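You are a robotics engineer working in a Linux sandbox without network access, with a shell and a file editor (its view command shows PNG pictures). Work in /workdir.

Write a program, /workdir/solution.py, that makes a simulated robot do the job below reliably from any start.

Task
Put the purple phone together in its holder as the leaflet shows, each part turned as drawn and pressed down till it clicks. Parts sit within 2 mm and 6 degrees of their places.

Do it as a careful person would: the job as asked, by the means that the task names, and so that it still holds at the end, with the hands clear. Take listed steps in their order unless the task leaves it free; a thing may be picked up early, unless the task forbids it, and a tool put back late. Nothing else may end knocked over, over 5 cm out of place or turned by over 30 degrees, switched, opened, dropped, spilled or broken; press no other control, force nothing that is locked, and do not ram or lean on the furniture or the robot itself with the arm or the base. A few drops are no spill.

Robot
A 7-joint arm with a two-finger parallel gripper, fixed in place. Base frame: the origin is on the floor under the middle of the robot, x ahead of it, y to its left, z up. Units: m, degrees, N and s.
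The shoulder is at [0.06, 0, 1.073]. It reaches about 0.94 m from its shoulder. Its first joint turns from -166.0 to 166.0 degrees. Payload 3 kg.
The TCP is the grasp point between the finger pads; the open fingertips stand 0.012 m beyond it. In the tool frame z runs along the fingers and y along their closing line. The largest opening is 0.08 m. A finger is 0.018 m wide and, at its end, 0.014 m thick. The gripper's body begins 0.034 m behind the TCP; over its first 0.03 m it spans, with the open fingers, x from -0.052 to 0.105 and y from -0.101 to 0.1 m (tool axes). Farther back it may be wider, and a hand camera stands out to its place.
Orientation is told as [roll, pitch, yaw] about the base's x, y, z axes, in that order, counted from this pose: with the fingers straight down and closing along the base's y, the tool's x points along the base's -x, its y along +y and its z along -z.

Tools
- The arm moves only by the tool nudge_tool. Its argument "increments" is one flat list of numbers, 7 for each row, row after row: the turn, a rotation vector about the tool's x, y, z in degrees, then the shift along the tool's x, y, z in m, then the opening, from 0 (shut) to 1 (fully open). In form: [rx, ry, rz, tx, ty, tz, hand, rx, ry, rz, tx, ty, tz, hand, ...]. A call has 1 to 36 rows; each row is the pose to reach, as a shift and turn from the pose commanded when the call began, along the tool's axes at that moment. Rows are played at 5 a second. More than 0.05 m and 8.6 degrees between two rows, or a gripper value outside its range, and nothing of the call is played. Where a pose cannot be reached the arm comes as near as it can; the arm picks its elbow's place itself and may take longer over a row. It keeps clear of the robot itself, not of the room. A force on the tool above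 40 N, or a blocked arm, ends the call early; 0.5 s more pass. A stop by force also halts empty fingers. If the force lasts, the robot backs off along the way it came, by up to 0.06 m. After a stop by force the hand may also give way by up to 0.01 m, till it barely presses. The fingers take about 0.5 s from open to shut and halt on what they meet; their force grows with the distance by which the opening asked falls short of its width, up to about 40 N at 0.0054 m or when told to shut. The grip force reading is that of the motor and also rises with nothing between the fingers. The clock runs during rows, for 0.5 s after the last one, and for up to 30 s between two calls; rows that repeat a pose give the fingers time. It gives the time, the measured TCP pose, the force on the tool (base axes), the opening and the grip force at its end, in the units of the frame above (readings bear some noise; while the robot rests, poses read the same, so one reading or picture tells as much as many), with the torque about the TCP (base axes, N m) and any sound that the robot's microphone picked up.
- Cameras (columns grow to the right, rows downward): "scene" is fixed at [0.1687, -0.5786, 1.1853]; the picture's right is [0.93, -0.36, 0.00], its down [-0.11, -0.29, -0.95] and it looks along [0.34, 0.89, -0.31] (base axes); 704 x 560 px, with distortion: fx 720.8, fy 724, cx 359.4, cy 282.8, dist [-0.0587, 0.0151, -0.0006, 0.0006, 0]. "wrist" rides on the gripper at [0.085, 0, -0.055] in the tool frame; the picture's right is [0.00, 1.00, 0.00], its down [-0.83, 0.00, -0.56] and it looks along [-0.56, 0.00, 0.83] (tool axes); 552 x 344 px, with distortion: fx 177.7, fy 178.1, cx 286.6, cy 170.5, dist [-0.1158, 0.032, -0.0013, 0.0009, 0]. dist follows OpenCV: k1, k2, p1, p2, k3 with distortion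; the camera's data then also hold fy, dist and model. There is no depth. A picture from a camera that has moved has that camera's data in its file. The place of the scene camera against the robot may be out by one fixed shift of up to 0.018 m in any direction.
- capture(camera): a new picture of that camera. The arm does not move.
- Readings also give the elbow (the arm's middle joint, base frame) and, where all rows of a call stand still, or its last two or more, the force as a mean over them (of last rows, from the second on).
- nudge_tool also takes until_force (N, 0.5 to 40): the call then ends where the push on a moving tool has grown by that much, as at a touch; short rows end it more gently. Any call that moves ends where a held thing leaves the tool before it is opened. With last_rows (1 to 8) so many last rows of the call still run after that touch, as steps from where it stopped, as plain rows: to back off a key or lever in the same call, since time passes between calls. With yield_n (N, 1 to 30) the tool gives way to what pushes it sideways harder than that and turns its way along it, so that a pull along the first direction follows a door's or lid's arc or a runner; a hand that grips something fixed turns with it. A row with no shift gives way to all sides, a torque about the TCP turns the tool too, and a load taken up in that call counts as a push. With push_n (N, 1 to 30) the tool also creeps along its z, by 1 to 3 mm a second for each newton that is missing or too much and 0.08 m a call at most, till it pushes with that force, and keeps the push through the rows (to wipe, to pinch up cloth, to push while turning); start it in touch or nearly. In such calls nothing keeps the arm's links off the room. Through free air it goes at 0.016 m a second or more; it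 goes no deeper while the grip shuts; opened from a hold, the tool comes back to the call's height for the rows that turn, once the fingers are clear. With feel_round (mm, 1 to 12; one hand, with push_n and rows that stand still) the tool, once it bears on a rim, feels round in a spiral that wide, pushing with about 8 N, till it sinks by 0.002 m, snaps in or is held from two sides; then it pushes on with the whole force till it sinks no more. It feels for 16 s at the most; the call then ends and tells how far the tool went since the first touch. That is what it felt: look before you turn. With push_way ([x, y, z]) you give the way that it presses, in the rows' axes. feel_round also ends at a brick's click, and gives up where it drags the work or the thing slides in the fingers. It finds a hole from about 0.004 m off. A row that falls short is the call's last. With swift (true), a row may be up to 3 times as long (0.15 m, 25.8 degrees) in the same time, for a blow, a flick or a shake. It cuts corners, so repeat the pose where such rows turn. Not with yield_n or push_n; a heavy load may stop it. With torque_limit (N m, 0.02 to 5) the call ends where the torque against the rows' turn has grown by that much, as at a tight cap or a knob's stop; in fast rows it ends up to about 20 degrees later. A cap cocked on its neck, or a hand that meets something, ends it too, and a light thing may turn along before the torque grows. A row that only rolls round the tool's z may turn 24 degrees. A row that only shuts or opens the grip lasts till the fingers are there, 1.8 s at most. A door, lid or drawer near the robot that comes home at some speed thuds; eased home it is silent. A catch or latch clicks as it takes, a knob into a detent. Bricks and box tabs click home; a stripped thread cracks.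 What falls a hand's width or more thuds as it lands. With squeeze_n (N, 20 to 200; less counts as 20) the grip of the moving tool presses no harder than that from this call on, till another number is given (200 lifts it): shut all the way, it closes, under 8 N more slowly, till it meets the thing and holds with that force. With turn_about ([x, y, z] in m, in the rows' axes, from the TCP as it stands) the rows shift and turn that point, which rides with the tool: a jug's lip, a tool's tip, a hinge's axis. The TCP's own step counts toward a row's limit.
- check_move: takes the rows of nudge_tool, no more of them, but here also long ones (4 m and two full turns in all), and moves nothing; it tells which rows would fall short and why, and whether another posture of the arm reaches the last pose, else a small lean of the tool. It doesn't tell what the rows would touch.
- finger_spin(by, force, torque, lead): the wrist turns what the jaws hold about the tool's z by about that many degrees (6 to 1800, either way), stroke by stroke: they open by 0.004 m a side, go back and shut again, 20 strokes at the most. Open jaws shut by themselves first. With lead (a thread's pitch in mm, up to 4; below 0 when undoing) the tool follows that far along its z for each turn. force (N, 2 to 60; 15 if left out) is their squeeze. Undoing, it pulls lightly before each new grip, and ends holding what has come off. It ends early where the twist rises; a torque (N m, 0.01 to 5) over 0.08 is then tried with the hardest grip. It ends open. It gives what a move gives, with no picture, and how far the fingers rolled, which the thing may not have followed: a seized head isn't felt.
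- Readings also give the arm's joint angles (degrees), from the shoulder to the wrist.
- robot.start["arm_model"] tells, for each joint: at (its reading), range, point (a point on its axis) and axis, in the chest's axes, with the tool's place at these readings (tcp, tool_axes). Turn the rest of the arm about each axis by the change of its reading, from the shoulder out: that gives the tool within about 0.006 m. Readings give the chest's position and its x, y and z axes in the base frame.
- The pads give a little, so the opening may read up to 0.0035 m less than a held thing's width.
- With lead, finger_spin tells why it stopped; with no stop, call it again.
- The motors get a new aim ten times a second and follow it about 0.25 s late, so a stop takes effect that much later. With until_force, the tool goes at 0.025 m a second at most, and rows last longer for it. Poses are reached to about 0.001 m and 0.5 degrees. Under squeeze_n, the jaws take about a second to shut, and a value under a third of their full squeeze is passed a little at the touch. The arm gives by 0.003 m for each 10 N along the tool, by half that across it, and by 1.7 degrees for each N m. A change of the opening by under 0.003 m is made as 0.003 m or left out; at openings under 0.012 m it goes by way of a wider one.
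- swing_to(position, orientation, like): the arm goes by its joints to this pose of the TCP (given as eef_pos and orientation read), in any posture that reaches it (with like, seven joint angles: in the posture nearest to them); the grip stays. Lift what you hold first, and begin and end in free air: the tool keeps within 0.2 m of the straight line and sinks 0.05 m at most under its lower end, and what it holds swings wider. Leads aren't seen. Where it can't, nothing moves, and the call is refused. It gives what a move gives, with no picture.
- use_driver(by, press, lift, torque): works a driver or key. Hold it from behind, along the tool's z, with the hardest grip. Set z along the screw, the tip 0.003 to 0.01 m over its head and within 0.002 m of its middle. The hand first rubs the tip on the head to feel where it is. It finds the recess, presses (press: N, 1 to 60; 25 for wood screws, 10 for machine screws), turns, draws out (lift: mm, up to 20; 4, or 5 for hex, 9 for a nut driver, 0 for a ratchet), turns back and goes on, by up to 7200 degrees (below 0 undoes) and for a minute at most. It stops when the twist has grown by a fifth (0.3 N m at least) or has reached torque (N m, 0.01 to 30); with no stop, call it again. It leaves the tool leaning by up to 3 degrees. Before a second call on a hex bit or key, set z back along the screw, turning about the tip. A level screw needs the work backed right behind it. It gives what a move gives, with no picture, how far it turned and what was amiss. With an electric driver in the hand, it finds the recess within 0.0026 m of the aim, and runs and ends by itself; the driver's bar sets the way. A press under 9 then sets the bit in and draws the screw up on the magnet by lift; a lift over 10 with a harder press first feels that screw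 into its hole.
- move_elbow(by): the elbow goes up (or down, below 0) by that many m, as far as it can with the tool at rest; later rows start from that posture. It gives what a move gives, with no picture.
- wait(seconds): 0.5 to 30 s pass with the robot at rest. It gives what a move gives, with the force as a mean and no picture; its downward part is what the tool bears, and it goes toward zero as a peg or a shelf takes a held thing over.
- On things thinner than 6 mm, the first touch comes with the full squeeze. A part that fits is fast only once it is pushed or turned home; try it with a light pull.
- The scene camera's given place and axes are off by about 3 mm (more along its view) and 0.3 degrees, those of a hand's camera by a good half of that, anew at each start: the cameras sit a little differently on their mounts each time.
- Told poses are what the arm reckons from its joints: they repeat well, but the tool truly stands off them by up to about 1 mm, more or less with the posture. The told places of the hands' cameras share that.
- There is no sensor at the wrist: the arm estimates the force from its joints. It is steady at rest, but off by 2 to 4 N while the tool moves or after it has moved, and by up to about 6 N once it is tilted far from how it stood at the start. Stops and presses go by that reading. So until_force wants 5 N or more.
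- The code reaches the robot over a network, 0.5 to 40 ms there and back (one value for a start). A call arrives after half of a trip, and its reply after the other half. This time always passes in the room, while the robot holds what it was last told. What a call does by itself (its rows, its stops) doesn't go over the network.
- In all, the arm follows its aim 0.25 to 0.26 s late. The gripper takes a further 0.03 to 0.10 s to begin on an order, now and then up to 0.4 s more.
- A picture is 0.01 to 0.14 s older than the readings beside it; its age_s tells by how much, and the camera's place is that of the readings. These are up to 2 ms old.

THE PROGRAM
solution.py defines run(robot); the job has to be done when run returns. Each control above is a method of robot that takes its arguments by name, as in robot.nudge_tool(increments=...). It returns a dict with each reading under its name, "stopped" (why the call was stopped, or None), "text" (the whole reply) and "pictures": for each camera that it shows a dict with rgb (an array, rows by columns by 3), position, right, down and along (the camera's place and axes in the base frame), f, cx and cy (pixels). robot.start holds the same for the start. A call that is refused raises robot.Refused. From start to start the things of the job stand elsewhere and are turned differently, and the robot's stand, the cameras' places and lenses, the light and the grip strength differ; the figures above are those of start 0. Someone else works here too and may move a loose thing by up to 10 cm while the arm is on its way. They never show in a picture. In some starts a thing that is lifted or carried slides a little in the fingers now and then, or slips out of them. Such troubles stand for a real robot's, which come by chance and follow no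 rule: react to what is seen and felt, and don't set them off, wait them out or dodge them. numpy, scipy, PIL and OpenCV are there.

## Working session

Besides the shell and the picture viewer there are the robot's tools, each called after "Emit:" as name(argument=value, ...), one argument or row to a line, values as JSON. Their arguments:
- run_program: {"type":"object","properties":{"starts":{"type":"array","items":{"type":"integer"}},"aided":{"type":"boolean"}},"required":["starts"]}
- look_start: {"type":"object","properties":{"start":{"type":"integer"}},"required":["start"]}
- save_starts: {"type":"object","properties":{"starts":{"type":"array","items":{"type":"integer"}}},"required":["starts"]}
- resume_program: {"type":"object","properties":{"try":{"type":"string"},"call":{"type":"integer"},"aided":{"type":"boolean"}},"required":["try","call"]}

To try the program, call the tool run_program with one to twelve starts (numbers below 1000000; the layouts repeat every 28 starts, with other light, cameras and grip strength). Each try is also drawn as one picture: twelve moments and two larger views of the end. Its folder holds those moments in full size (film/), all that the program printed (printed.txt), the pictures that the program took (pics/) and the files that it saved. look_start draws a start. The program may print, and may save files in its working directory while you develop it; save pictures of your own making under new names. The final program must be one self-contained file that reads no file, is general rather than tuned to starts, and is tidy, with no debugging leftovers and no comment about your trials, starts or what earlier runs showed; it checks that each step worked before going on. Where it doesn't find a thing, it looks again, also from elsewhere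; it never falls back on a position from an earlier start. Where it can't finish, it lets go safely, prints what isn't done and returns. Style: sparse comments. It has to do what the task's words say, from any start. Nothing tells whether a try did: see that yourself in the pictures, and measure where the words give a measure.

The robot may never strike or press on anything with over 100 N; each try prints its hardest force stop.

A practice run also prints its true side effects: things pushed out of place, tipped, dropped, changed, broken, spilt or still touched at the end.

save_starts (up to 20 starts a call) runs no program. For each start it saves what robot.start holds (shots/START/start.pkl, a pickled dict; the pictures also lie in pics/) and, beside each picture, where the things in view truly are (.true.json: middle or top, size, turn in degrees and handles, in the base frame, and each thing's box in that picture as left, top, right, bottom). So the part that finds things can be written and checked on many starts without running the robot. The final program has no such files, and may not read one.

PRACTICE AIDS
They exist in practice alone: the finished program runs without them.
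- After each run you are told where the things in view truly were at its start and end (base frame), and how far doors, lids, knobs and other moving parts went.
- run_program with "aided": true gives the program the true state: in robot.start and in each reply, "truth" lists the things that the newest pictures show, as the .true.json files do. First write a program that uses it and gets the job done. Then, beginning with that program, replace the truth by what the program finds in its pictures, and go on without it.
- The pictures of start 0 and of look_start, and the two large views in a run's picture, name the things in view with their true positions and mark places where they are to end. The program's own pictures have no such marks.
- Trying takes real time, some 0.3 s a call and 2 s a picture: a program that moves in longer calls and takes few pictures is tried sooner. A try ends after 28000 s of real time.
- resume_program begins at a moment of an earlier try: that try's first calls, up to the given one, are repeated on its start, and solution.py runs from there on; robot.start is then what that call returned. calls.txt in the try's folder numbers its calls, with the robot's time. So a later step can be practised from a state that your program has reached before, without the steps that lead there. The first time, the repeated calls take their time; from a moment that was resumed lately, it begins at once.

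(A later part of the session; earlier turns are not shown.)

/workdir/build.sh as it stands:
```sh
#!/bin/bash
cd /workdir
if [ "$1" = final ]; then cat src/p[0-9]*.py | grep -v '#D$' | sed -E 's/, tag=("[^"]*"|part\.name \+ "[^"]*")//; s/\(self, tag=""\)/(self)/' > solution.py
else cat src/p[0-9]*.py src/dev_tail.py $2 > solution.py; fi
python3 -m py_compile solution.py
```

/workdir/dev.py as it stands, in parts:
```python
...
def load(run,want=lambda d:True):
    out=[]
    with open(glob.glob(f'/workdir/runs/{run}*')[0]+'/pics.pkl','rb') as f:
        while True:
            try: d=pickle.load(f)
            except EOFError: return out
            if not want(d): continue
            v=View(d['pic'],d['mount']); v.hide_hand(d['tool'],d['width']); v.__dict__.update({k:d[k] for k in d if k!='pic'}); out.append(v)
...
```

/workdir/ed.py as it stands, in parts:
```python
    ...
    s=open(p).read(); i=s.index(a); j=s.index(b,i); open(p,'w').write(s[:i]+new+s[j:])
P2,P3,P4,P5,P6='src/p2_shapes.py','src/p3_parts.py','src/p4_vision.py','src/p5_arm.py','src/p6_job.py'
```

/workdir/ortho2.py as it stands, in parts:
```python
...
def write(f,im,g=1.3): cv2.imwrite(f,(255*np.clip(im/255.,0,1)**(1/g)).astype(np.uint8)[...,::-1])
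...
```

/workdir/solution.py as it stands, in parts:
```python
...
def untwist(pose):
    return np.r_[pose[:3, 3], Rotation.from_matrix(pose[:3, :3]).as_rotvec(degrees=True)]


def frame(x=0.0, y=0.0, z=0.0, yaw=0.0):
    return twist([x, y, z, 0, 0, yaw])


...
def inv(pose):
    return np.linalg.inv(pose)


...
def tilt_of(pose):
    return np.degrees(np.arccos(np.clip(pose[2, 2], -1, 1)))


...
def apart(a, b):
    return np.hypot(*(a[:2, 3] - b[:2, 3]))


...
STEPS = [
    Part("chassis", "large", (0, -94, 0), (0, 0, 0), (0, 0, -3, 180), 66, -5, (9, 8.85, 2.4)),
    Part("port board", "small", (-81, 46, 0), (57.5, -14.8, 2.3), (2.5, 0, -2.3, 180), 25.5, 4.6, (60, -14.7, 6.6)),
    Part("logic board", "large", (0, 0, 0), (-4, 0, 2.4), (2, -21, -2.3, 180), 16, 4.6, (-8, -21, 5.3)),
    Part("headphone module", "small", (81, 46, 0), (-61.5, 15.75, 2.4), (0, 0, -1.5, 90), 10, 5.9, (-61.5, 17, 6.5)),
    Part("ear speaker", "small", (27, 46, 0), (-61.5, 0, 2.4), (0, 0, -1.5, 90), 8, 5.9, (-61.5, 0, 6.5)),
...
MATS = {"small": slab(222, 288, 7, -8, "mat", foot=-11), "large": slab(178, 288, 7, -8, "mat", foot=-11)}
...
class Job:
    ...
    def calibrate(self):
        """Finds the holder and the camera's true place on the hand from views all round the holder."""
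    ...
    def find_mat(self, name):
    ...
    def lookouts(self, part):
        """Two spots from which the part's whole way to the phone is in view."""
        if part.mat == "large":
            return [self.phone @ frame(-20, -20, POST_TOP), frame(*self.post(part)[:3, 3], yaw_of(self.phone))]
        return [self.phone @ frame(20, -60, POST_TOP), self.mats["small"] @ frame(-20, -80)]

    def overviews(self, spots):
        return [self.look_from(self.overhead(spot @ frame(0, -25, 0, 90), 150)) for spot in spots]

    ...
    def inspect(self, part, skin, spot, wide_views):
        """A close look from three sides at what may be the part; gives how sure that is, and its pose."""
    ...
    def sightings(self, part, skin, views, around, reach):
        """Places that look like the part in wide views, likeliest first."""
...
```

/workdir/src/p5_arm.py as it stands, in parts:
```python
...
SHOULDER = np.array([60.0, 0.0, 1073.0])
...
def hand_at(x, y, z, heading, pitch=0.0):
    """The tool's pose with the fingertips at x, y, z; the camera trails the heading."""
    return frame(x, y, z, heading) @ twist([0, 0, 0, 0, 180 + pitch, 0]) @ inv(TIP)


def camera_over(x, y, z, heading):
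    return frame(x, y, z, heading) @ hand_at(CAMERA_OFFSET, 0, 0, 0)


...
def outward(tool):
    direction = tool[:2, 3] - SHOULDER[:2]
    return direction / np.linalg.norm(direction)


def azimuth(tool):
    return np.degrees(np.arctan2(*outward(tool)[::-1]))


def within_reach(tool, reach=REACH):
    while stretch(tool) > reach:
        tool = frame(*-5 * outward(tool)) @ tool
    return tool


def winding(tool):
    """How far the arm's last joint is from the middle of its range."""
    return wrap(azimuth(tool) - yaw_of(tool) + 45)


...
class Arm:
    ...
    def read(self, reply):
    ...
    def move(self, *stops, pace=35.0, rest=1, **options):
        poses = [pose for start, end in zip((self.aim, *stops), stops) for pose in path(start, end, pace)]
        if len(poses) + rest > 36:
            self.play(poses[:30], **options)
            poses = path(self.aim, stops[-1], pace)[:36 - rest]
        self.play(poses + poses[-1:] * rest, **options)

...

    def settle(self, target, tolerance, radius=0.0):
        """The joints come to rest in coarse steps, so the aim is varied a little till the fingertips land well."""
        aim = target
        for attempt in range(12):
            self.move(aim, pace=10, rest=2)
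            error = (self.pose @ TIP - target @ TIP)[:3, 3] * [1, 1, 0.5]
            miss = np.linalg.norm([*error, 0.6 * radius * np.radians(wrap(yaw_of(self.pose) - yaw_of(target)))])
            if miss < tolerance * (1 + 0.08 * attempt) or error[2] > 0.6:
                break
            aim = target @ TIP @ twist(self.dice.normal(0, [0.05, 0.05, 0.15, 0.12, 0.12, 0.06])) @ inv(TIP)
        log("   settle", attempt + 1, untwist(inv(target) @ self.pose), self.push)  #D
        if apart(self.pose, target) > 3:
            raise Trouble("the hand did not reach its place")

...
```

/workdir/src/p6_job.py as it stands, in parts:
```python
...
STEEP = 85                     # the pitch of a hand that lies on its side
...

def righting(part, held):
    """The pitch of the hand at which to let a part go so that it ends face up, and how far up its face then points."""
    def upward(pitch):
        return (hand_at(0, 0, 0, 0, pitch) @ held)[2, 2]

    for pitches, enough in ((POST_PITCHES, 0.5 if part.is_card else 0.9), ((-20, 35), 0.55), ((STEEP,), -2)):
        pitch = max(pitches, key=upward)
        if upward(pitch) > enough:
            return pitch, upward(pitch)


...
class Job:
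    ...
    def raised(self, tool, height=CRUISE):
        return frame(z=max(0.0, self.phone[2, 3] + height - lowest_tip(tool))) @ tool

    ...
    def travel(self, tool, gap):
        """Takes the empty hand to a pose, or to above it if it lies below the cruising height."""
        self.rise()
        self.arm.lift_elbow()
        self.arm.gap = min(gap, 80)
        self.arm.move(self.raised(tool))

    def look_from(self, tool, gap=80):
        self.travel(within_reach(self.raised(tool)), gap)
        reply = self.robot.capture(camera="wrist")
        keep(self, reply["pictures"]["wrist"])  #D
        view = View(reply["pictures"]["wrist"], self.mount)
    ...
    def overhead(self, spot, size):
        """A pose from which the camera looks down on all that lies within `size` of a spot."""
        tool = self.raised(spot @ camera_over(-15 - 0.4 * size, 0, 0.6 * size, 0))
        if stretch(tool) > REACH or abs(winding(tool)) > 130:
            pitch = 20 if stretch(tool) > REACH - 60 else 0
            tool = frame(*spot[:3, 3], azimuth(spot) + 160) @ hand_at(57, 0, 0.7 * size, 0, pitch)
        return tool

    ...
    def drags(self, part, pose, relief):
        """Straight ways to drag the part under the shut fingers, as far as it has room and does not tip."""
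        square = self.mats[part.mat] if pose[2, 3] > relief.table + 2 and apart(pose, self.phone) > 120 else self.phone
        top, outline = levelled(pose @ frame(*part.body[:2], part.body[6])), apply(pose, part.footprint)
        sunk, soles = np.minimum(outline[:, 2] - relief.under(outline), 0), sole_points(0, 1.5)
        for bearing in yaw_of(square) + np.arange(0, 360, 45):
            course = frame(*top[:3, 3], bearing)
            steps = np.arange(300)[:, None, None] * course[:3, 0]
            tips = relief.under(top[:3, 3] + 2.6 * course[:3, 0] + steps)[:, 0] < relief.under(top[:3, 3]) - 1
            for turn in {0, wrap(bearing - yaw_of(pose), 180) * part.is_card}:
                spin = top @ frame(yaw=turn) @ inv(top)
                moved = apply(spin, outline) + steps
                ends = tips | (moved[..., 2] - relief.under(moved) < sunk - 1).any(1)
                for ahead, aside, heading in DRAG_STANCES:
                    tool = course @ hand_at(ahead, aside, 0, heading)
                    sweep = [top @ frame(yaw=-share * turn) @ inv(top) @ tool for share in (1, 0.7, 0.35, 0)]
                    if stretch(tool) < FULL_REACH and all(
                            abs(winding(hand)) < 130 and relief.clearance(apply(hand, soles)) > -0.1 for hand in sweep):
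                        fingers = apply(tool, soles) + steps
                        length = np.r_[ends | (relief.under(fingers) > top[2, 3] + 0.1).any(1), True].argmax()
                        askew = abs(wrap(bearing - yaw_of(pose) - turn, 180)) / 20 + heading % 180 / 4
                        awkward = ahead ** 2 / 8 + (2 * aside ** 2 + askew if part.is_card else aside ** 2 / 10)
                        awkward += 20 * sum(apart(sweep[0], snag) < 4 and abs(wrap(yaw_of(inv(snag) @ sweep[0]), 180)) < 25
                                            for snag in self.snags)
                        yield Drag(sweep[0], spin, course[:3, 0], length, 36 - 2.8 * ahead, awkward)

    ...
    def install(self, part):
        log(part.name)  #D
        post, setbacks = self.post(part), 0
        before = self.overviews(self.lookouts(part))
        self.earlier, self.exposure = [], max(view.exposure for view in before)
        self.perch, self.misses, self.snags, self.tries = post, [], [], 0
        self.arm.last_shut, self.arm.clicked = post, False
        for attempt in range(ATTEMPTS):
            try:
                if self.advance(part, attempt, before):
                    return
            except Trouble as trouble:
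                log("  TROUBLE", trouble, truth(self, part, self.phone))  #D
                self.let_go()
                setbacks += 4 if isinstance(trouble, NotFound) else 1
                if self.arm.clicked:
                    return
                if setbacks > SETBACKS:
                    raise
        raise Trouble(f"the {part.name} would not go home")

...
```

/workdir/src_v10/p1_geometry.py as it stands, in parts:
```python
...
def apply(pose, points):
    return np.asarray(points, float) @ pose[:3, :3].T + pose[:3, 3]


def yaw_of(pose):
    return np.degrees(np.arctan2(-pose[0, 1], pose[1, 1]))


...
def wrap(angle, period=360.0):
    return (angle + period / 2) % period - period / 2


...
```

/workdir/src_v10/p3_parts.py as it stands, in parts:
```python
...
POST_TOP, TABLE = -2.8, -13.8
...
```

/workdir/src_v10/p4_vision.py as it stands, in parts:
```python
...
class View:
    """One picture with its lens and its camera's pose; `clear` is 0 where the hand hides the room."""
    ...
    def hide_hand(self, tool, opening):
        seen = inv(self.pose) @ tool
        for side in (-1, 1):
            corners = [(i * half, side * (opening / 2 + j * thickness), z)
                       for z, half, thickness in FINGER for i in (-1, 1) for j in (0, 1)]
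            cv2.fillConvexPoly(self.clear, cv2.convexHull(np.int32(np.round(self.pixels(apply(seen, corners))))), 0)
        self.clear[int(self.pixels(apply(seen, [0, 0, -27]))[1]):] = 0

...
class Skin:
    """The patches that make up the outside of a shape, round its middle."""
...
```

View /workdir/tmp/sheet.png

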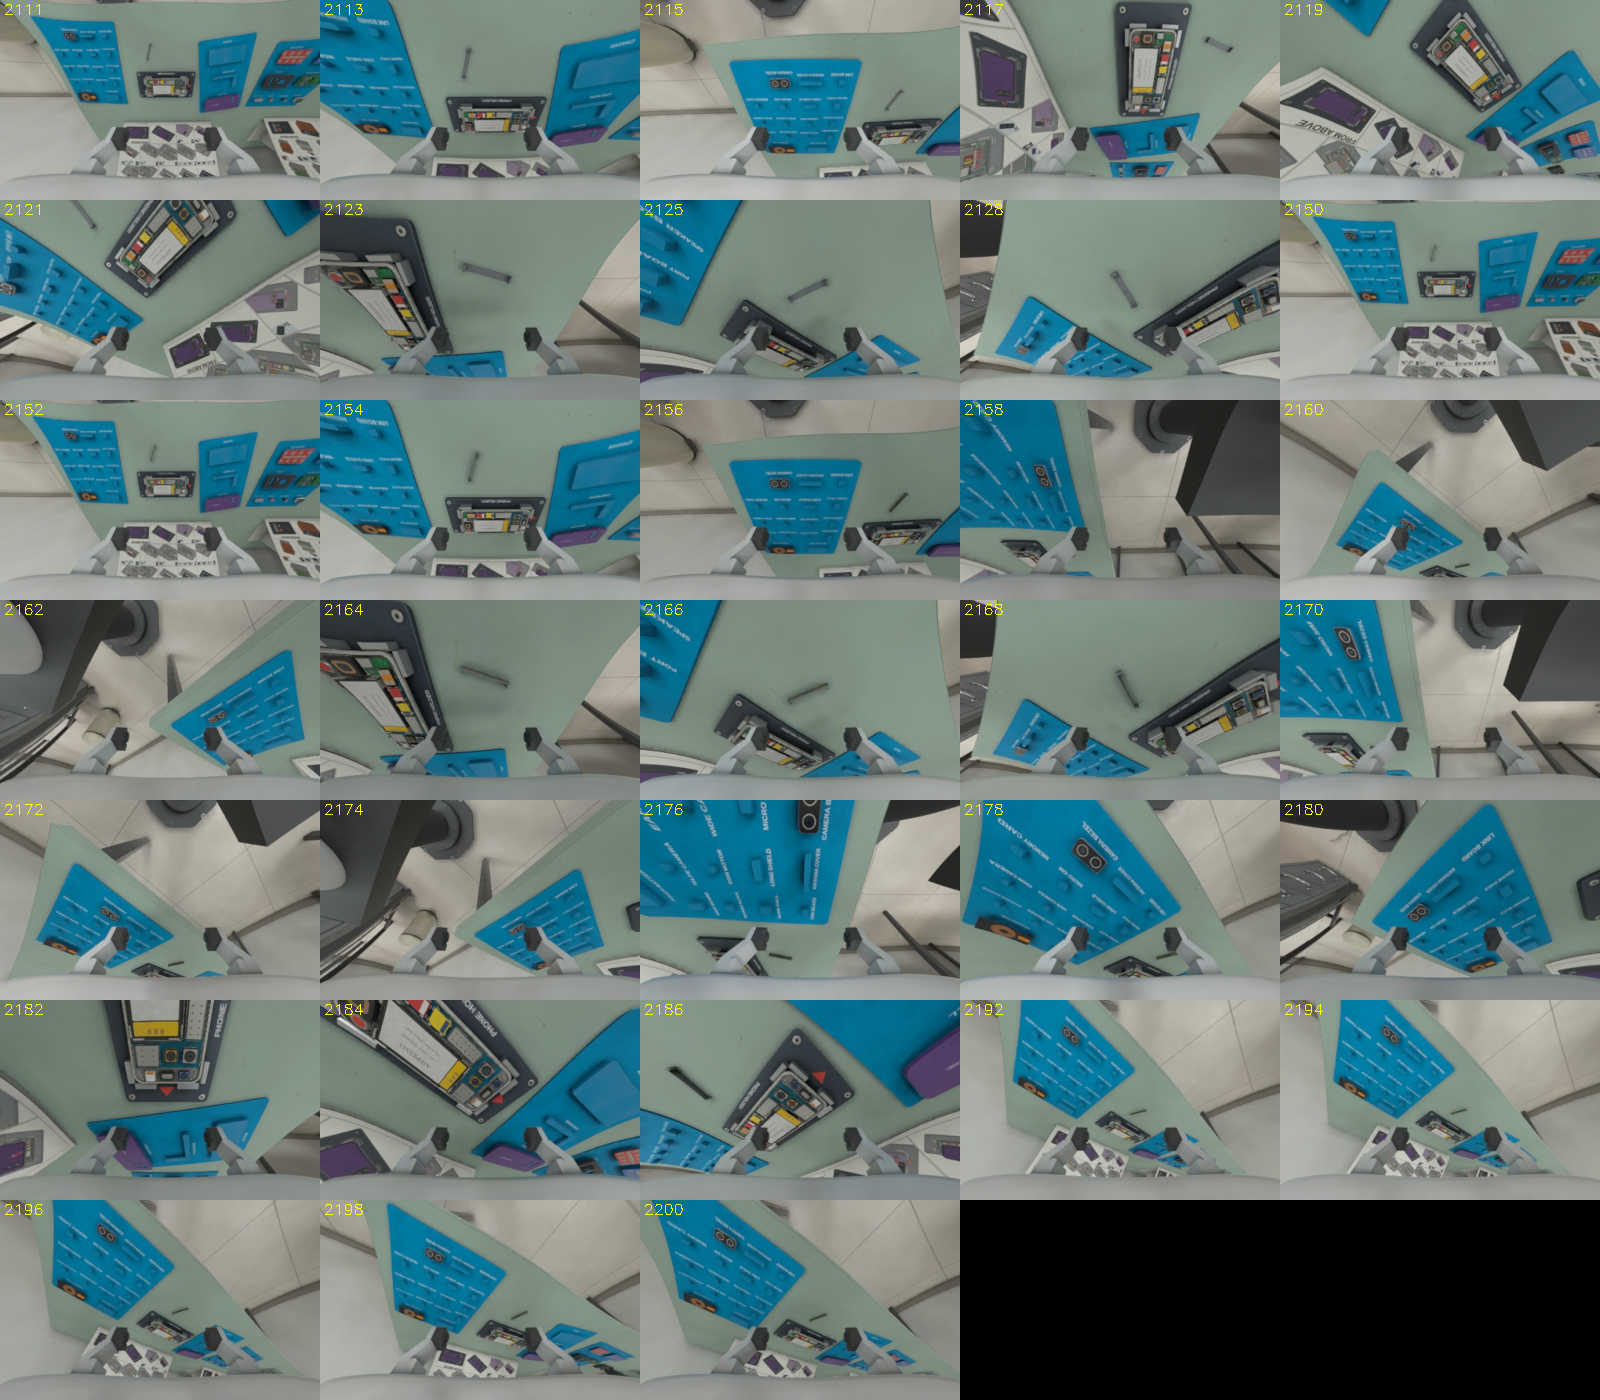

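```bash
cd /workdir && ./build.sh dev && cat > tmp/rp.py <<'EOF'
import json, sys, time, glob, re, numpy as np
from PIL import Image
import solution as S
from solution import *
S.log = lambda *a: print(*[np.round(x, 2) if isinstance(x, (float, np.ndarray, np.floating)) else x for x in a])
S.truth = lambda *a: ""
run = 'runs/075_start328/pics/'
def pic(k):
    p = json.load(open(f'{run}{k:03d}_wrist.json')); p['rgb'] = np.array(Image.open(f'{run}{k:03d}_wrist.png').convert('RGB')); return p
CAM = np.eye(4); CAM[:3, :3] = np.array([[0, 1, 0], [-0.8290, 0, -0.5592], [-0.5592, 0, 0.8290]]).T; CAM[:3, 3] = [85, 0, -55]
class R:
    start = dict(eef_pos=[.5, 0, 1], orientation=[0, 0, 0], gripper_width=.08, force=[0, 0, 0], text='', elbow=[0, 0, 1.3])
job = Job(R()); Q = []
def look(tool, gap=80):
    p = pic(Q.pop(0)); v = View(p, job.mount); v.hide_hand(View(p).pose @ inv(CAM), 80); return v
job.look_from = look
job.phone = frame(575, 409, 753.8, -90)
Q[:] = [19, 21, 23, 26, 28, 30, 33] * 2; job.calibrate()
Q[:] = [36, 38]; 
for name in MATS: job.find_mat(name)
part = STEPS[16]; job.left = STEPS[16:]; skin = Skin(part.shape)
Q[:] = [2154, 2156]; wide = job.overviews(job.lookouts(part)); job.exposure = max(v.exposure for v in wide); print('exposure', job.exposure)
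for w, ks in (([2113, 2115], [2123, 2125, 2128]), ([2154, 2156], [2164, 2166, 2168])):
    Q[:] = w; wide = job.overviews(job.lookouts(part))
    seen = job.sightings(part, skin, wide, job.phone, 480)
    spot = min(seen, key=lambda s: apart(s[0], job.phone @ frame(45, -112)))[0]
    Q[:] = ks; t = time.time(); score, pose = job.inspect(part, skin, spot, wide); print('SCORE', score, np.round(untwist(inv(job.phone) @ pose), 1), tilt_of(pose), time.time() - t)
EOF
PYTHONPATH=. timeout 250 python3 tmp/rp.py; sed -n '/^class Skin/,$p' src/p4_vision.py
```

```text
class Skin:
    """The patches that make up the outside of a shape, round its middle."""

    def __init__(self, shape):
        self.size = radius_of(shape)
        solids, marks = ([layer for layer in shape if (layer[6] > layer[5]) == solid] for solid in (True, False))
        points, normals, colours = map(np.array, zip(*[
            patch for layer in solids for patch in patches(layer, marks, max(self.size ** 0.8 / 4.5, 1.2))]))
        x, y, z = (points + 0.05 * normals / np.linalg.norm(normals, axis=1, keepdims=True)).T
        shown = np.all([(outline_distance(x, y, layer) > 0) | (z < layer[5]) | (z > layer[6]) for layer in solids], 0)
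        self.middle = (points.min(0) + points.max(0)) / 2
        self.points, self.normals = np.float32(points[shown] - self.middle), np.float32(normals[shown])
        self.names, self.colours = np.unique(colours[shown], return_inverse=True)
        self.mean_outline = np.linalg.norm(self.normals, axis=1).sum() / 4


def misfit(rgb, low, high, dimmest, brightest):
    """How far colours are from a range of colours that may be lit more or less brightly; hue counts most."""
    low, high = np.float32(low), np.float32(high)
    light = np.clip(2 * rgb.sum(-1) / ((low + high).sum(-1) + 1), dimmest, brightest)[..., None]
    r, g, b = np.moveaxis(np.log((rgb + 45) / (np.clip(rgb, low * light, high * light) + 45)), -1, 0)
    return (121 * (r - b)) ** 2 + (99 * (r + b - 2 * g)) ** 2 + (48 * (r + g + b)) ** 2


class Witness:
    """How much better each of a skin's colours explains the pixels round a spot than the room as it was, -1 to 1."""

    def __init__(self, view, skin, spot, reach, room, earlier, exposure):
        self.view = view
        u0, v0, u1, v1 = view.boxes(inv(view.pose) @ spot, [slab(2 * reach, 2 * reach, 0, 20, "", foot=-10)], 2)[0]
        self.evidence = np.zeros((len(skin.names), *view.clear.shape), np.float32)
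        self.ground = np.zeros((*view.clear.shape, 3), np.float32)
        if min(u1 - u0, v1 - v0) < 2:
            return
        area = np.s_[v0:v1, u0:u1]
        photo = blur(view.rgb[area], 0.7) / exposure
        rays = np.float32(view.rays[area] @ view.pose[:3, :3].T)
        self.ground[area] = ground = room.meets(np.float32(view.pose[:3, 3]), rays)
        height = ground[..., 2] - room.table
        mat, table = (misfit(photo, PALETTE[name], PALETTE[name], dimmest, 1.25)
                      for name, dimmest in (("mat", 0.4), ("table", 0.6)))
        old, known = np.where(cv2.erode(height, np.ones((7, 7))) < 1, np.minimum(mat, table), mat), height < 5
        for before in earlier:
            same = np.linalg.norm((before.pose - view.pose)[:3, 3]) < 3
            slack, window, light = (0.4, 3, (0.9, 1.07)) if same else (1, 5, (0.75, 1.2))
            uv = np.float32(before.pixels(np.float32(apply(inv(before.pose), ground))))
            image = blur(before.rgb, 0.9) / exposure
            spans = [extreme(image, np.ones((window, window))) - image for extreme in (cv2.erode, cv2.dilate)]
            bounds = [cv2.remap(image + slack * (span - span.clip(-4, 4)), uv, None, cv2.INTER_LINEAR)
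                      for span in spans]
            seen = cv2.remap(before.trusted, uv, None, cv2.INTER_LINEAR) > 0.99
            old, known = np.where(seen, np.minimum(old, misfit(photo, *bounds, *light)), old), known | seen
        new = np.array([misfit(photo, PALETTE[name], PALETTE[name], 0.65, 1.2) for name in skin.names])
        new = np.minimum(new, np.minimum(new.min(0), 250) + 0.6 * old + 50) + 20
        counts = view.trusted[area] * known * (rays[..., 2] < -0.25)
        self.evidence[:, v0:v1, u0:u1] = (old - new) / (old + new + 60) * counts

    def support(self, skin, turns, places, points):
        """The evidence summed over the outline of the skin, for each of many poses."""
        back = np.float32(inv(self.view.pose))
        pixels = self.view.pixels(points @ back[:3, :3].T + back[:3, 3])
        u, v = np.moveaxis(np.int32(np.clip(pixels + 0.5, 0, self.view.size - 1)), -1, 0)
        towards = np.float32(self.view.pose[:3, 3] - places)
        towards /= np.linalg.norm(towards, axis=1, keepdims=True)
        facing = np.maximum(np.einsum("nij,ni->nj", turns, towards) @ skin.normals.T, 0)
        return (facing * self.evidence[skin.colours, v, u]).sum(1) / skin.mean_outline

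    def peaks(self, size):
        """The places that look most like the part, each with how much."""
        sigma = 1 + size / 5
        strength = blur(np.maximum(self.evidence.max(0), 0), sigma)
        tops = (strength == cv2.dilate(strength, np.ones((int(5 * sigma),) * 2))) & (strength > 0.08)
        return [(frame(*place), amount) for place, amount in zip(self.ground[tops], strength[tops])]


class Swarm:
    """Finds the pose of a skin, in any attitude, that the witnesses support best and that rests on the relief."""

    quarter_turns = Rotation.create_group("O")
    bearings = np.float32([np.cos(np.arange(6) * np.pi / 3), np.sin(np.arange(6) * np.pi / 3)])

    def __init__(self, skin, witnesses, relief, dice):
        self.skin, self.witnesses, self.relief, self.dice = skin, witnesses, relief, dice

    def laid_out(self, turns, places):
        return self.skin.points @ np.float32(turns.as_matrix().transpose(0, 2, 1)) + np.float32(places)[:, None]

    def score(self, turns, places):
        points, matrices = self.laid_out(turns, places), np.float32(turns.as_matrix())
        support = [witness.support(self.skin, matrices, places, points) for witness in self.witnesses]
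        gaps = points[..., 2] - self.relief.under(points)
        buried = gaps < -2
        gaps[buried] = 6
        outwards = (points - places[:, None])[..., :2] @ self.bearings
        highest = np.where(outwards > 0, gaps[..., None], 6).min(1).max(1)  # no side of the middle may hang in the air
        unsteady = 0.05 * (highest - gaps.min(1)) + 0.035 * np.maximum(gaps.min(1) - 1, 0)
        return np.mean(support, axis=0) - 0.7 * buried.mean(1) - unsteady

    def climb(self, turns, places, keep, tries, steps):
        """Keeps the best poses and improves each by random steps; gives them best first."""
        best = np.argsort(-self.score(turns, places))[:keep]
        for step in steps:
            parents = np.repeat(best, tries)
            jumps = self.dice.normal(0, step, (len(parents), 6)) * (self.dice.random((len(parents), 6)) < 0.6)
            jumps[::tries] = 0
            turns = Rotation.from_rotvec(jumps[:, 3:] * 1.8 / self.skin.size) * turns[parents]
            places = places[parents] + jumps[:, :3]
            scores = self.score(turns, places)
            best = scores.reshape(-1, tries).argmax(1) + np.arange(0, len(parents), tries)
        best = best[np.argsort(-scores[best])]
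        return turns[best], places[best]

    def search(self, spot, reach, count):
        """The best pose within reach of a spot; a large part stays face up and near the spot's heading."""
        tumbles, stride, dice = self.skin.size < 30, 1.2 + self.skin.size / 12, self.dice
        leans = dice.normal(0, 20 if tumbles else 8, (count, 3)) * [1, 1, 0] * (dice.random((count, 1)) < 0.4)
        spins = (yaw_of(spot) + dice.uniform(-45, 45, (count, 1))) * [0, 0, 1]
        turns = Rotation.from_rotvec(leans, degrees=True) * Rotation.from_rotvec(spins, degrees=True)
        if tumbles:
            turns = turns * self.quarter_turns[dice.integers(24, size=count)]
        places = spot[:3, 3] + dice.normal(0, reach / 2, (count, 3))
        points = self.laid_out(turns, places)
        places[:, 2] += np.quantile(self.relief.under(points) - points[..., 2], 0.95, axis=1)
        turns, places = self.climb(turns, places, count // 80, 12, stride * np.geomspace(1, 0.4, 7))
        if tumbles:
            which, quarter = np.divmod(np.arange(3 * 24), 24)
            turns, places = self.climb(turns[which] * self.quarter_turns[quarter], places[which], count // 140, 12,
                                       stride * np.geomspace(0.6, 0.25, 5))
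        turns, places = self.climb(turns, places, count // 600, 40, np.geomspace(0.4 * stride, 0.12, 10))
        return twist([*places[0], *turns[0].as_rotvec(degrees=True)]) @ frame(*-self.skin.middle)

    def rate(self, pose):
        return float(self.score(Rotation.from_matrix(pose[None, :3, :3]), apply(pose, [self.skin.middle]))[0])
Traceback (most recent call last):
  File "/workdir/tmp/rp.py", line 3, in <module>
    import solution as S
  File "/workdir/solution.py", line 5, in <module>
    import cv2
ModuleNotFoundError: No module named 'cv2'
```

```bash
cd /workdir && cp tmp/rp.py rp.py && timeout 250 python3 rp.py 2>&1 | cut -c1-250
```

```text
calibrated [575.41 409.25 753.8  -90.18] [-0.25  0.41  0.    0.    0.   -0.18  0.26 -0.02 -2.27  0.07 -0.07  0.01] 0.63
small [0.8088480965614319, 0.8088480965614319] [262.34 -63.33  -2.8   -2.85] 0.59
large [0.8393358330726624, 0.4753615964412689] [-209.14  -20.48   -2.8    10.53] 0.75
exposure 1.0956521739130434
  sightings [(270.0, -275.0, 0.57), (30.0, -53.0, 0.47), (53.0, -114.0, 0.45), (293.0, -80.0, 0.25), (286.0, -186.0, 0.22)] 
    reading [  53.44 -115.02   -8.1   -16.28] 180.0 R 0.57 0.57 S F 0.79 0.3 True
    reading [  53.44 -115.02   -8.1   -16.28] 180.0 R 0.57 0.57 S F 0.79 0.3 True
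    reading [  52.24 -120.58  -17.59 -161.08] 0.0 R -0.76 -0.77 S F 0.0 0.1 False
SCORE 1.1985874772071838 [  53.4 -115.    -8.1   25.5  178.2   -0. ] 180.0 11.222658395767212
  sightings [(271.0, -272.0, 0.61), (6.0, -52.0, 0.47), (31.0, -58.0, 0.43), (-49.0, -52.0, 0.36), (47.0, -112.0, 0.33)] 
    reading [  38.61 -109.27  -10.    160.35] 90.0 R 0.32 0.3 S F 0.74 0.3 True
    reading [  47.34 -112.5   -10.    -19.67] 90.0 R -0.08 0.24 S F 0.44 0.3 True
    reading [  40.72 -109.84  -13.8   -19.4 ] 0.0 R -0.0 -0.11 S F 0.42 0.12 True
SCORE 0.8979651749134064 [  38.6 -109.3  -10.   116.6  -20.2  116.6] 89.99999999999999 12.19214916229248
```

```bash
cd /workdir && cat > tmp/e.py <<'EOF'
def rep(path, a, b):
    s = open(path).read(); assert s.count(a) == 1, (a, s.count(a)); open(path, 'w').write(s.replace(a, b))
A, J = 'src/p5_arm.py', 'src/p6_job.py'
rep(A, '''    def settle(self,''', '''    def unwind(self):
        """Goes up and back to the posture in which the arm began."""
        start = self.robot.start
        log("  unwind", self.elbow, self.reply["joint angles"])  #D
        self.move(frame(*-60 * outward(self.pose), max(950 - self.pose[2, 3], 0)) @ self.pose, touching=True)
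        self.read(self.robot.swing_to(position=start["eef_pos"], orientation=start["orientation"],
                                      like=start["joint angles"]))
        self.aim = self.pose

    def settle(self,''')
rep(J, '''        self.arm.move(self.raised(tool))

''', '''        self.arm.move(self.raised(tool))
        if np.abs(untwist(inv(self.raised(tool)) @ self.arm.pose)).max() > 25:
            self.arm.unwind()
            self.arm.move(self.raised(tool, 150), self.raised(tool))

''')
rep(J, '''                        awkward += 20 * sum(apart(sweep[0], snag) < 4 and abs(wrap(yaw_of(inv(snag) @ sweep[0]), 180)) < 25
                                            for snag in self.snags)
''', '''                        awkward += 20 * sum(alike(sweep[0], snag) for snag in self.snags)
''')
rep(J, '''def righting(part, held):''', '''def alike(tool, other):
    return apart(tool, other) < 4 and abs(wrap(yaw_of(tool) - yaw_of(other), 180)) < 25


def righting(part, held):''')
rep(J, "setbacks += 4 if", "setbacks += 7 if")
EOF
python3 tmp/e.py; cat > x37.py <<'EOF'


def run(robot):
    global log
    log = print
    job = Job(robot); arm = job.arm
    job.phone = frame(575, 260, 754, -90)
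    print([(j["at"], j["range"]) for j in robot.start["arm_model"]["joints"]] if "joints" in robot.start["arm_model"] else robot.start["arm_model"])
    def show(tag, tool=None):
        r = arm.reply
        print(tag, r["clock"], np.round(r["joint angles"]).astype(int).tolist(), "side", round(apply(frame(yaw=-azimuth(arm.pose)), arm.elbow - SHOULDER)[1]), "off", tool is not None and round(np.abs(untwist(inv(tool) @ arm.pose)).max(), 1), "wind", round(winding(arm.pose)), r["force"])
    mat = frame(500, -4, 751, -91)
    tools = [job.overhead(s @ frame(0, -25, 0, 90), 150) for s in (job.phone @ frame(20, -60, POST_TOP), mat @ frame(-20, -80))]
    tools += [job.overhead(mat @ frame(x, y, 0, h), 10) for x, y, h in ((81, -56, 180), (-81, -108, 90), (-27, -108, 90), (81, 46, 90))]
    tools += [mat @ camera_over(0, -170, 260, 90)]
    for k, t in enumerate(tools):
        t = within_reach(job.raised(t)); job.travel(t, 30); show(f"look {k}", t)
    spot = job.phone @ frame(45, -112, TABLE)
    for h in (0, 45, 90, 135, 180, 225, 270, 315):
        t = job.raised(spot @ hand_at(0, 0, 0, h))
        if abs(winding(t)) < 150:
            job.travel(t, 30); show(f"head {h}", t)
    up, tip = (spot @ hand_at(0, 0, z, 160, p) for z, p in ((70, 0), (90, STEEP)))
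    for k in range(2):
        job.travel(up, 30); arm.move(up, tip); show("tipped", tip); arm.move(tip, up, pace=15); show("back", up)
    for k in range(2):
        arm.read(robot.move_elbow(by=-0.3)); show("down")
    for h in (250, 0, 180):
        t = job.raised(spot @ hand_at(0, 0, 0, h)); job.travel(t, 30); show(f"head {h}", t)
    arm.read(robot.move_elbow(by=-0.3)); show("down")
    arm.unwind(); show("unwound")
    job.travel(t, 30); show("again", t)
EOF
./build.sh dev x37.py
```

```text
(no output)
```

Emit:
run_program(
  starts=[27],
)

```text
start 27: the program ran to its end; ended at 82 s after 30 calls; force stops 0; side effects: none; picture: runs/078_start27/film.png
truly, at the start (base frame, m): phone chassis middle [0.447, 0.504, 0.755], turned -90.0 degrees; logic board middle [0.541, 0.504, 0.753], turned -90.0 degrees; port board middle [0.546, 0.077, 0.753], turned -91.0 degrees; selfie camera middle [0.546, 0.023, 0.753], turned -91.0 degrees; ear speaker middle [0.545, -0.031, 0.753], turned -91.0 degrees; headphone module middle [0.545, -0.085, 0.753], turned -91.0 degrees; speaker block middle [0.496, 0.077, 0.754], turned -91.0 degrees; coin motor middle [0.496, 0.023, 0.753], turned -91.0 degrees; wide camera middle [0.495, -0.031, 0.753], turned -91.0 degrees; zoom camera middle [0.495, -0.085, 0.753], turned -91.0 degrees; square shield middle [0.444, 0.078, 0.752], turned -91.0 degrees; long shield middle [0.444, 0.024, 0.752], turned -91.0 degrees; micro sim middle [0.443, -0.03, 0.751], turned -91.0 degrees; memory card middle [0.443, -0.084, 0.751], turned -91.0 degrees; link board middle [0.392, 0.078, 0.752], turned -91.0 degrees; pouch battery middle [0.608, 0.049, 0.753], turned -91.0 degrees
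truly, at the end (base frame, m): phone chassis middle [0.447, 0.504, 0.755], turned -90.0 degrees; port board middle [0.546, 0.077, 0.753], turned -91.0 degrees; selfie camera middle [0.546, 0.023, 0.753], turned -91.0 degrees; ear speaker middle [0.545, -0.031, 0.753], turned -91.0 degrees; headphone module middle [0.545, -0.085, 0.753], turned -91.0 degrees; speaker block middle [0.496, 0.077, 0.754], turned -91.0 degrees; coin motor middle [0.496, 0.023, 0.753], turned -91.0 degrees; wide camera middle [0.495, -0.031, 0.753], turned -91.0 degrees; zoom camera middle [0.495, -0.085, 0.753], turned -91.0 degrees; square shield middle [0.444, 0.078, 0.752], turned -91.0 degrees; long shield middle [0.444, 0.024, 0.752], turned -91.0 degrees; micro sim middle [0.443, -0.03, 0.751], turned -91.0 degrees; memory card middle [0.443, -0.084, 0.751], turned -91.0 degrees; link board middle [0.392, 0.078, 0.752], turned -91.0 degrees; pouch battery middle [0.608, 0.049, 0.753], turned -91.0 degrees; charging coil middle [0.607, -0.059, 0.752], turned -91.0 degrees
] side -90 off 0.4 wind 46 [1.0, -0.7, 0.2]
head 45 18.9 [41, 21, -11, 144, 13, 16, 64] side 28 off 0.5 wind 118 [2.0, -1.2, 0.4]
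head 90 20.8 [31, 20, -2, 144, 2, 16, 26] side 6 off 0.5 wind 73 [1.3, -0.7, 1.2]
head 135 22.7 [20, 20, 7, 144, -8, 16, -11] side -17 off 0.5 wind 28 [0.8, -0.5, 1.2]
head 180 24.6 [12, 21, 13, 144, -18, 16, -49] side -35 off 0.4 wind -17 [0.6, -0.3, 1.5]
head 225 26.5 [1, 22, 22, 143, -28, 18, -87] side -59 off 0.4 wind -62 [-0.4, 0.7, 1.3]
head 270 28.4 [-9, 25, 30, 142, -38, 20, -125] side -84 off 0.5 wind -107 [0.9, 0.0, 0.1]
tipped 35.8 [40, 57, 4, 84, -33, 121, -17] side 64 off 1.2 wind 4 [0.7, -2.1, 1.8]
back 39.6 [9, 15, 17, 145, -13, 21, -33] side -29 off 0.3 wind 3 [0.9, -0.2, -0.9]
tipped 43.6 [40, 57, 5, 84, -33, 121, -17] side 63 off 0.6 wind 4 [-1.5, -2.9, 0.4]
back 46.7 [9, 15, 17, 145, -13, 21, -33] side -29 off 0.8 wind 3 [0.7, -0.5, 0.8]
   >> None None ['out of reach, approached as far as the arm can: row 1'] [0.5, -1.1, 1.1] [-58.9, 84.0, 82.5, 138.2, -91.7, 80.3, 9.1]
down 49.6 [-59, 84, 82, 138, -92, 80, 9] side -311 off False wind 3 [0.5, -1.1, 1.1]
   >> None None ['out of reach, approached as far as the arm can: row 1'] [1.2, -1.1, 1.3] [-60.4, 97.6, 85.3, 138.4, -98.6, 92.4, 8.1]
down 50.7 [-60, 98, 85, 138, -99, 92, 8] side -310 off False wind 3 [1.2, -1.1, 1.3]
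  elbow [ 286.1 -231.  1024.8] [-60.4, 97.6, 85.3, 138.4, -98.6, 92.4, 8.1]
   >> None None ['out of reach, approached as far as the arm can: row 1'] [1.8, -1.5, 1.7] [-21.4, 20.8, 44.2, 143.5, -34.8, 25.5, -17.0]
head 250 56.3 [-30, 34, 50, 139, -59, 31, -91] side -156 off 0.6 wind -87 [0.7, 0.4, 2.4]
  elbow [ 283.9  -57.1 1303.2] [-30.1, 34.5, 49.8, 139.2, -58.6, 30.6, -91.0]
   >> None None ['out of reach, approached as far as the arm can: row 1'] [0.6, -0.2, 0.8] [7.1, 21.6, 17.1, 143.4, -21.3, 17.2, -116.2]
head 0 65.0 [63, 24, -29, 142, 37, 20, 91] side 79 off 0.4 wind 163 [1.2, 0.5, 1.3]
head 180 70.3 [24, 20, 4, 144, -5, 16, -58] side -9 off 0.5 wind -17 [0.6, -0.3, 1.2]
   >> None None ['out of reach, approached as far as the arm can: row 1'] [0.4, -0.1, 1.0] [-54.6, 73.6, 74.1, 136.8, -90.0, 67.3, -10.0]
down 73.0 [-55, 74, 74, 137, -90, 67, -10] side -297 off False wind -17 [0.4, -0.1, 1.0]
  unwind [ 304.  -207.1 1140.1] [-54.6, 73.6, 74.1, 136.8, -90.0, 67.3, -10.0]
unwound 78.8 [40, -16, 2, 142, 0, 54, 41] side 2 off False wind 87 [-0.2, -0.5, 1.5]
again 81.9 [29, 20, -1, 144, 2, 15, -63] side 2 off 0.8 wind -17 [1.7, 0.5, 1.1]
```

```bash
cd /workdir && cut -c1-400 runs/078_start27/printed.txt
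```

```text
{'at': [41.28, -16.36, 0.24, 141.88, 0.07, 54.49, 41.45], 'range': [[-164.0, 164.0], [-99.0, 99.0], [-164.0, 164.0], [6.0, 174.0], [-164.0, 164.0], [-33.0, 179.0], [-209.0, 119.0]], 'point': [[0.06, 0.0, 0.0], [0.06, 0.0, 0.0], [-0.0069, -0.0587, 0.3032], [0.0524, -0.0062, 0.3264], [0.3225, 0.2325, 0.1705], [0.3225, 0.2325, 0.1705], [0.3884, 0.2908, 0.0635]], 'axis': [[0.0, 0.0, 1.0], [-0.6597, 0.
look 0 2.1 [34, 14, -5, 137, 2, 28, 27] side 7 off 0.3 wind 74 [1.8, -0.4, 1.4]
look 1 4.2 [18, -6, -16, 166, -4, 19, 7] side -10 off 0.8 wind 49 [1.1, -0.2, 1.2]
look 2 7.3 [5, 14, -6, 157, 9, 9, -98] side 13 off 0.5 wind -47 [0.5, -0.5, 2.1]
look 3 10.4 [40, 18, -22, 152, 30, 13, -10] side 54 off 0.5 wind 57 [1.5, -1.0, 1.4]
look 4 11.5 [32, 17, -22, 153, 31, 12, -18] side 52 off 0.3 wind 49 [0.9, 0.6, 1.9]
look 5 13.4 [16, 33, -23, 123, 27, 28, -27] side 71 off 0.5 wind 37 [1.0, 0.8, 0.8]
look 6 16.1 [27, -35, -28, 156, -19, 57, 15] side -90 off 0.4 wind 46 [1.0, -0.7, 0.2]
head 45 18.9 [41, 21, -11, 144, 13, 16, 64] side 28 off 0.5 wind 118 [2.0, -1.2, 0.4]
head 90 20.8 [31, 20, -2, 144, 2, 16, 26] side 6 off 0.5 wind 73 [1.3, -0.7, 1.2]
head 135 22.7 [20, 20, 7, 144, -8, 16, -11] side -17 off 0.5 wind 28 [0.8, -0.5, 1.2]
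head 180 24.6 [12, 21, 13, 144, -18, 16, -49] side -35 off 0.4 wind -17 [0.6, -0.3, 1.5]
head 225 26.5 [1, 22, 22, 143, -28, 18, -87] side -59 off 0.4 wind -62 [-0.4, 0.7, 1.3]
head 270 28.4 [-9, 25, 30, 142, -38, 20, -125] side -84 off 0.5 wind -107 [0.9, 0.0, 0.1]
tipped 35.8 [40, 57, 4, 84, -33, 121, -17] side 64 off 1.2 wind 4 [0.7, -2.1, 1.8]
back 39.6 [9, 15, 17, 145, -13, 21, -33] side -29 off 0.3 wind 3 [0.9, -0.2, -0.9]
tipped 43.6 [40, 57, 5, 84, -33, 121, -17] side 63 off 0.6 wind 4 [-1.5, -2.9, 0.4]
back 46.7 [9, 15, 17, 145, -13, 21, -33] side -29 off 0.8 wind 3 [0.7, -0.5, 0.8]
   >> None None ['out of reach, approached as far as the arm can: row 1'] [0.5, -1.1, 1.1] [-58.9, 84.0, 82.5, 138.2, -91.7, 80.3, 9.1]
down 49.6 [-59, 84, 82, 138, -92, 80, 9] side -311 off False wind 3 [0.5, -1.1, 1.1]
   >> None None ['out of reach, approached as far as the arm can: row 1'] [1.2, -1.1, 1.3] [-60.4, 97.6, 85.3, 138.4, -98.6, 92.4, 8.1]
down 50.7 [-60, 98, 85, 138, -99, 92, 8] side -310 off False wind 3 [1.2, -1.1, 1.3]
  elbow [ 286.1 -231.  1024.8] [-60.4, 97.6, 85.3, 138.4, -98.6, 92.4, 8.1]
   >> None None ['out of reach, approached as far as the arm can: row 1'] [1.8, -1.5, 1.7] [-21.4, 20.8, 44.2, 143.5, -34.8, 25.5, -17.0]
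head 250 56.3 [-30, 34, 50, 139, -59, 31, -91] side -156 off 0.6 wind -87 [0.7, 0.4, 2.4]
  elbow [ 283.9  -57.1 1303.2] [-30.1, 34.5, 49.8, 139.2, -58.6, 30.6, -91.0]
   >> None None ['out of reach, approached as far as the arm can: row 1'] [0.6, -0.2, 0.8] [7.1, 21.6, 17.1, 143.4, -21.3, 17.2, -116.2]
head 0 65.0 [63, 24, -29, 142, 37, 20, 91] side 79 off 0.4 wind 163 [1.2, 0.5, 1.3]
head 180 70.3 [24, 20, 4, 144, -5, 16, -58] side -9 off 0.5 wind -17 [0.6, -0.3, 1.2]
   >> None None ['out of reach, approached as far as the arm can: row 1'] [0.4, -0.1, 1.0] [-54.6, 73.6, 74.1, 136.8, -90.0, 67.3, -10.0]
down 73.0 [-55, 74, 74, 137, -90, 67, -10] side -297 off False wind -17 [0.4, -0.1, 1.0]
  unwind [ 304.  -207.1 1140.1] [-54.6, 73.6, 74.1, 136.8, -90.0, 67.3, -10.0]
unwound 78.8 [40, -16, 2, 142, 0, 54, 41] side 2 off False wind 87 [-0.2, -0.5, 1.5]
again 81.9 [29, 20, -1, 144, 2, 15, -63] side 2 off 0.8 wind -17 [1.7, 0.5, 1.1]
```

```bash
cd /workdir
./build.sh final && rm -rf src_v11 && cp -r src src_v11 && awk 'length>120 {print FNR": "length}' solution.py; grep -n "#D\|truth\|keep(" solution.py; python3 -c "import solution" && echo ok
```

```text
ok
```

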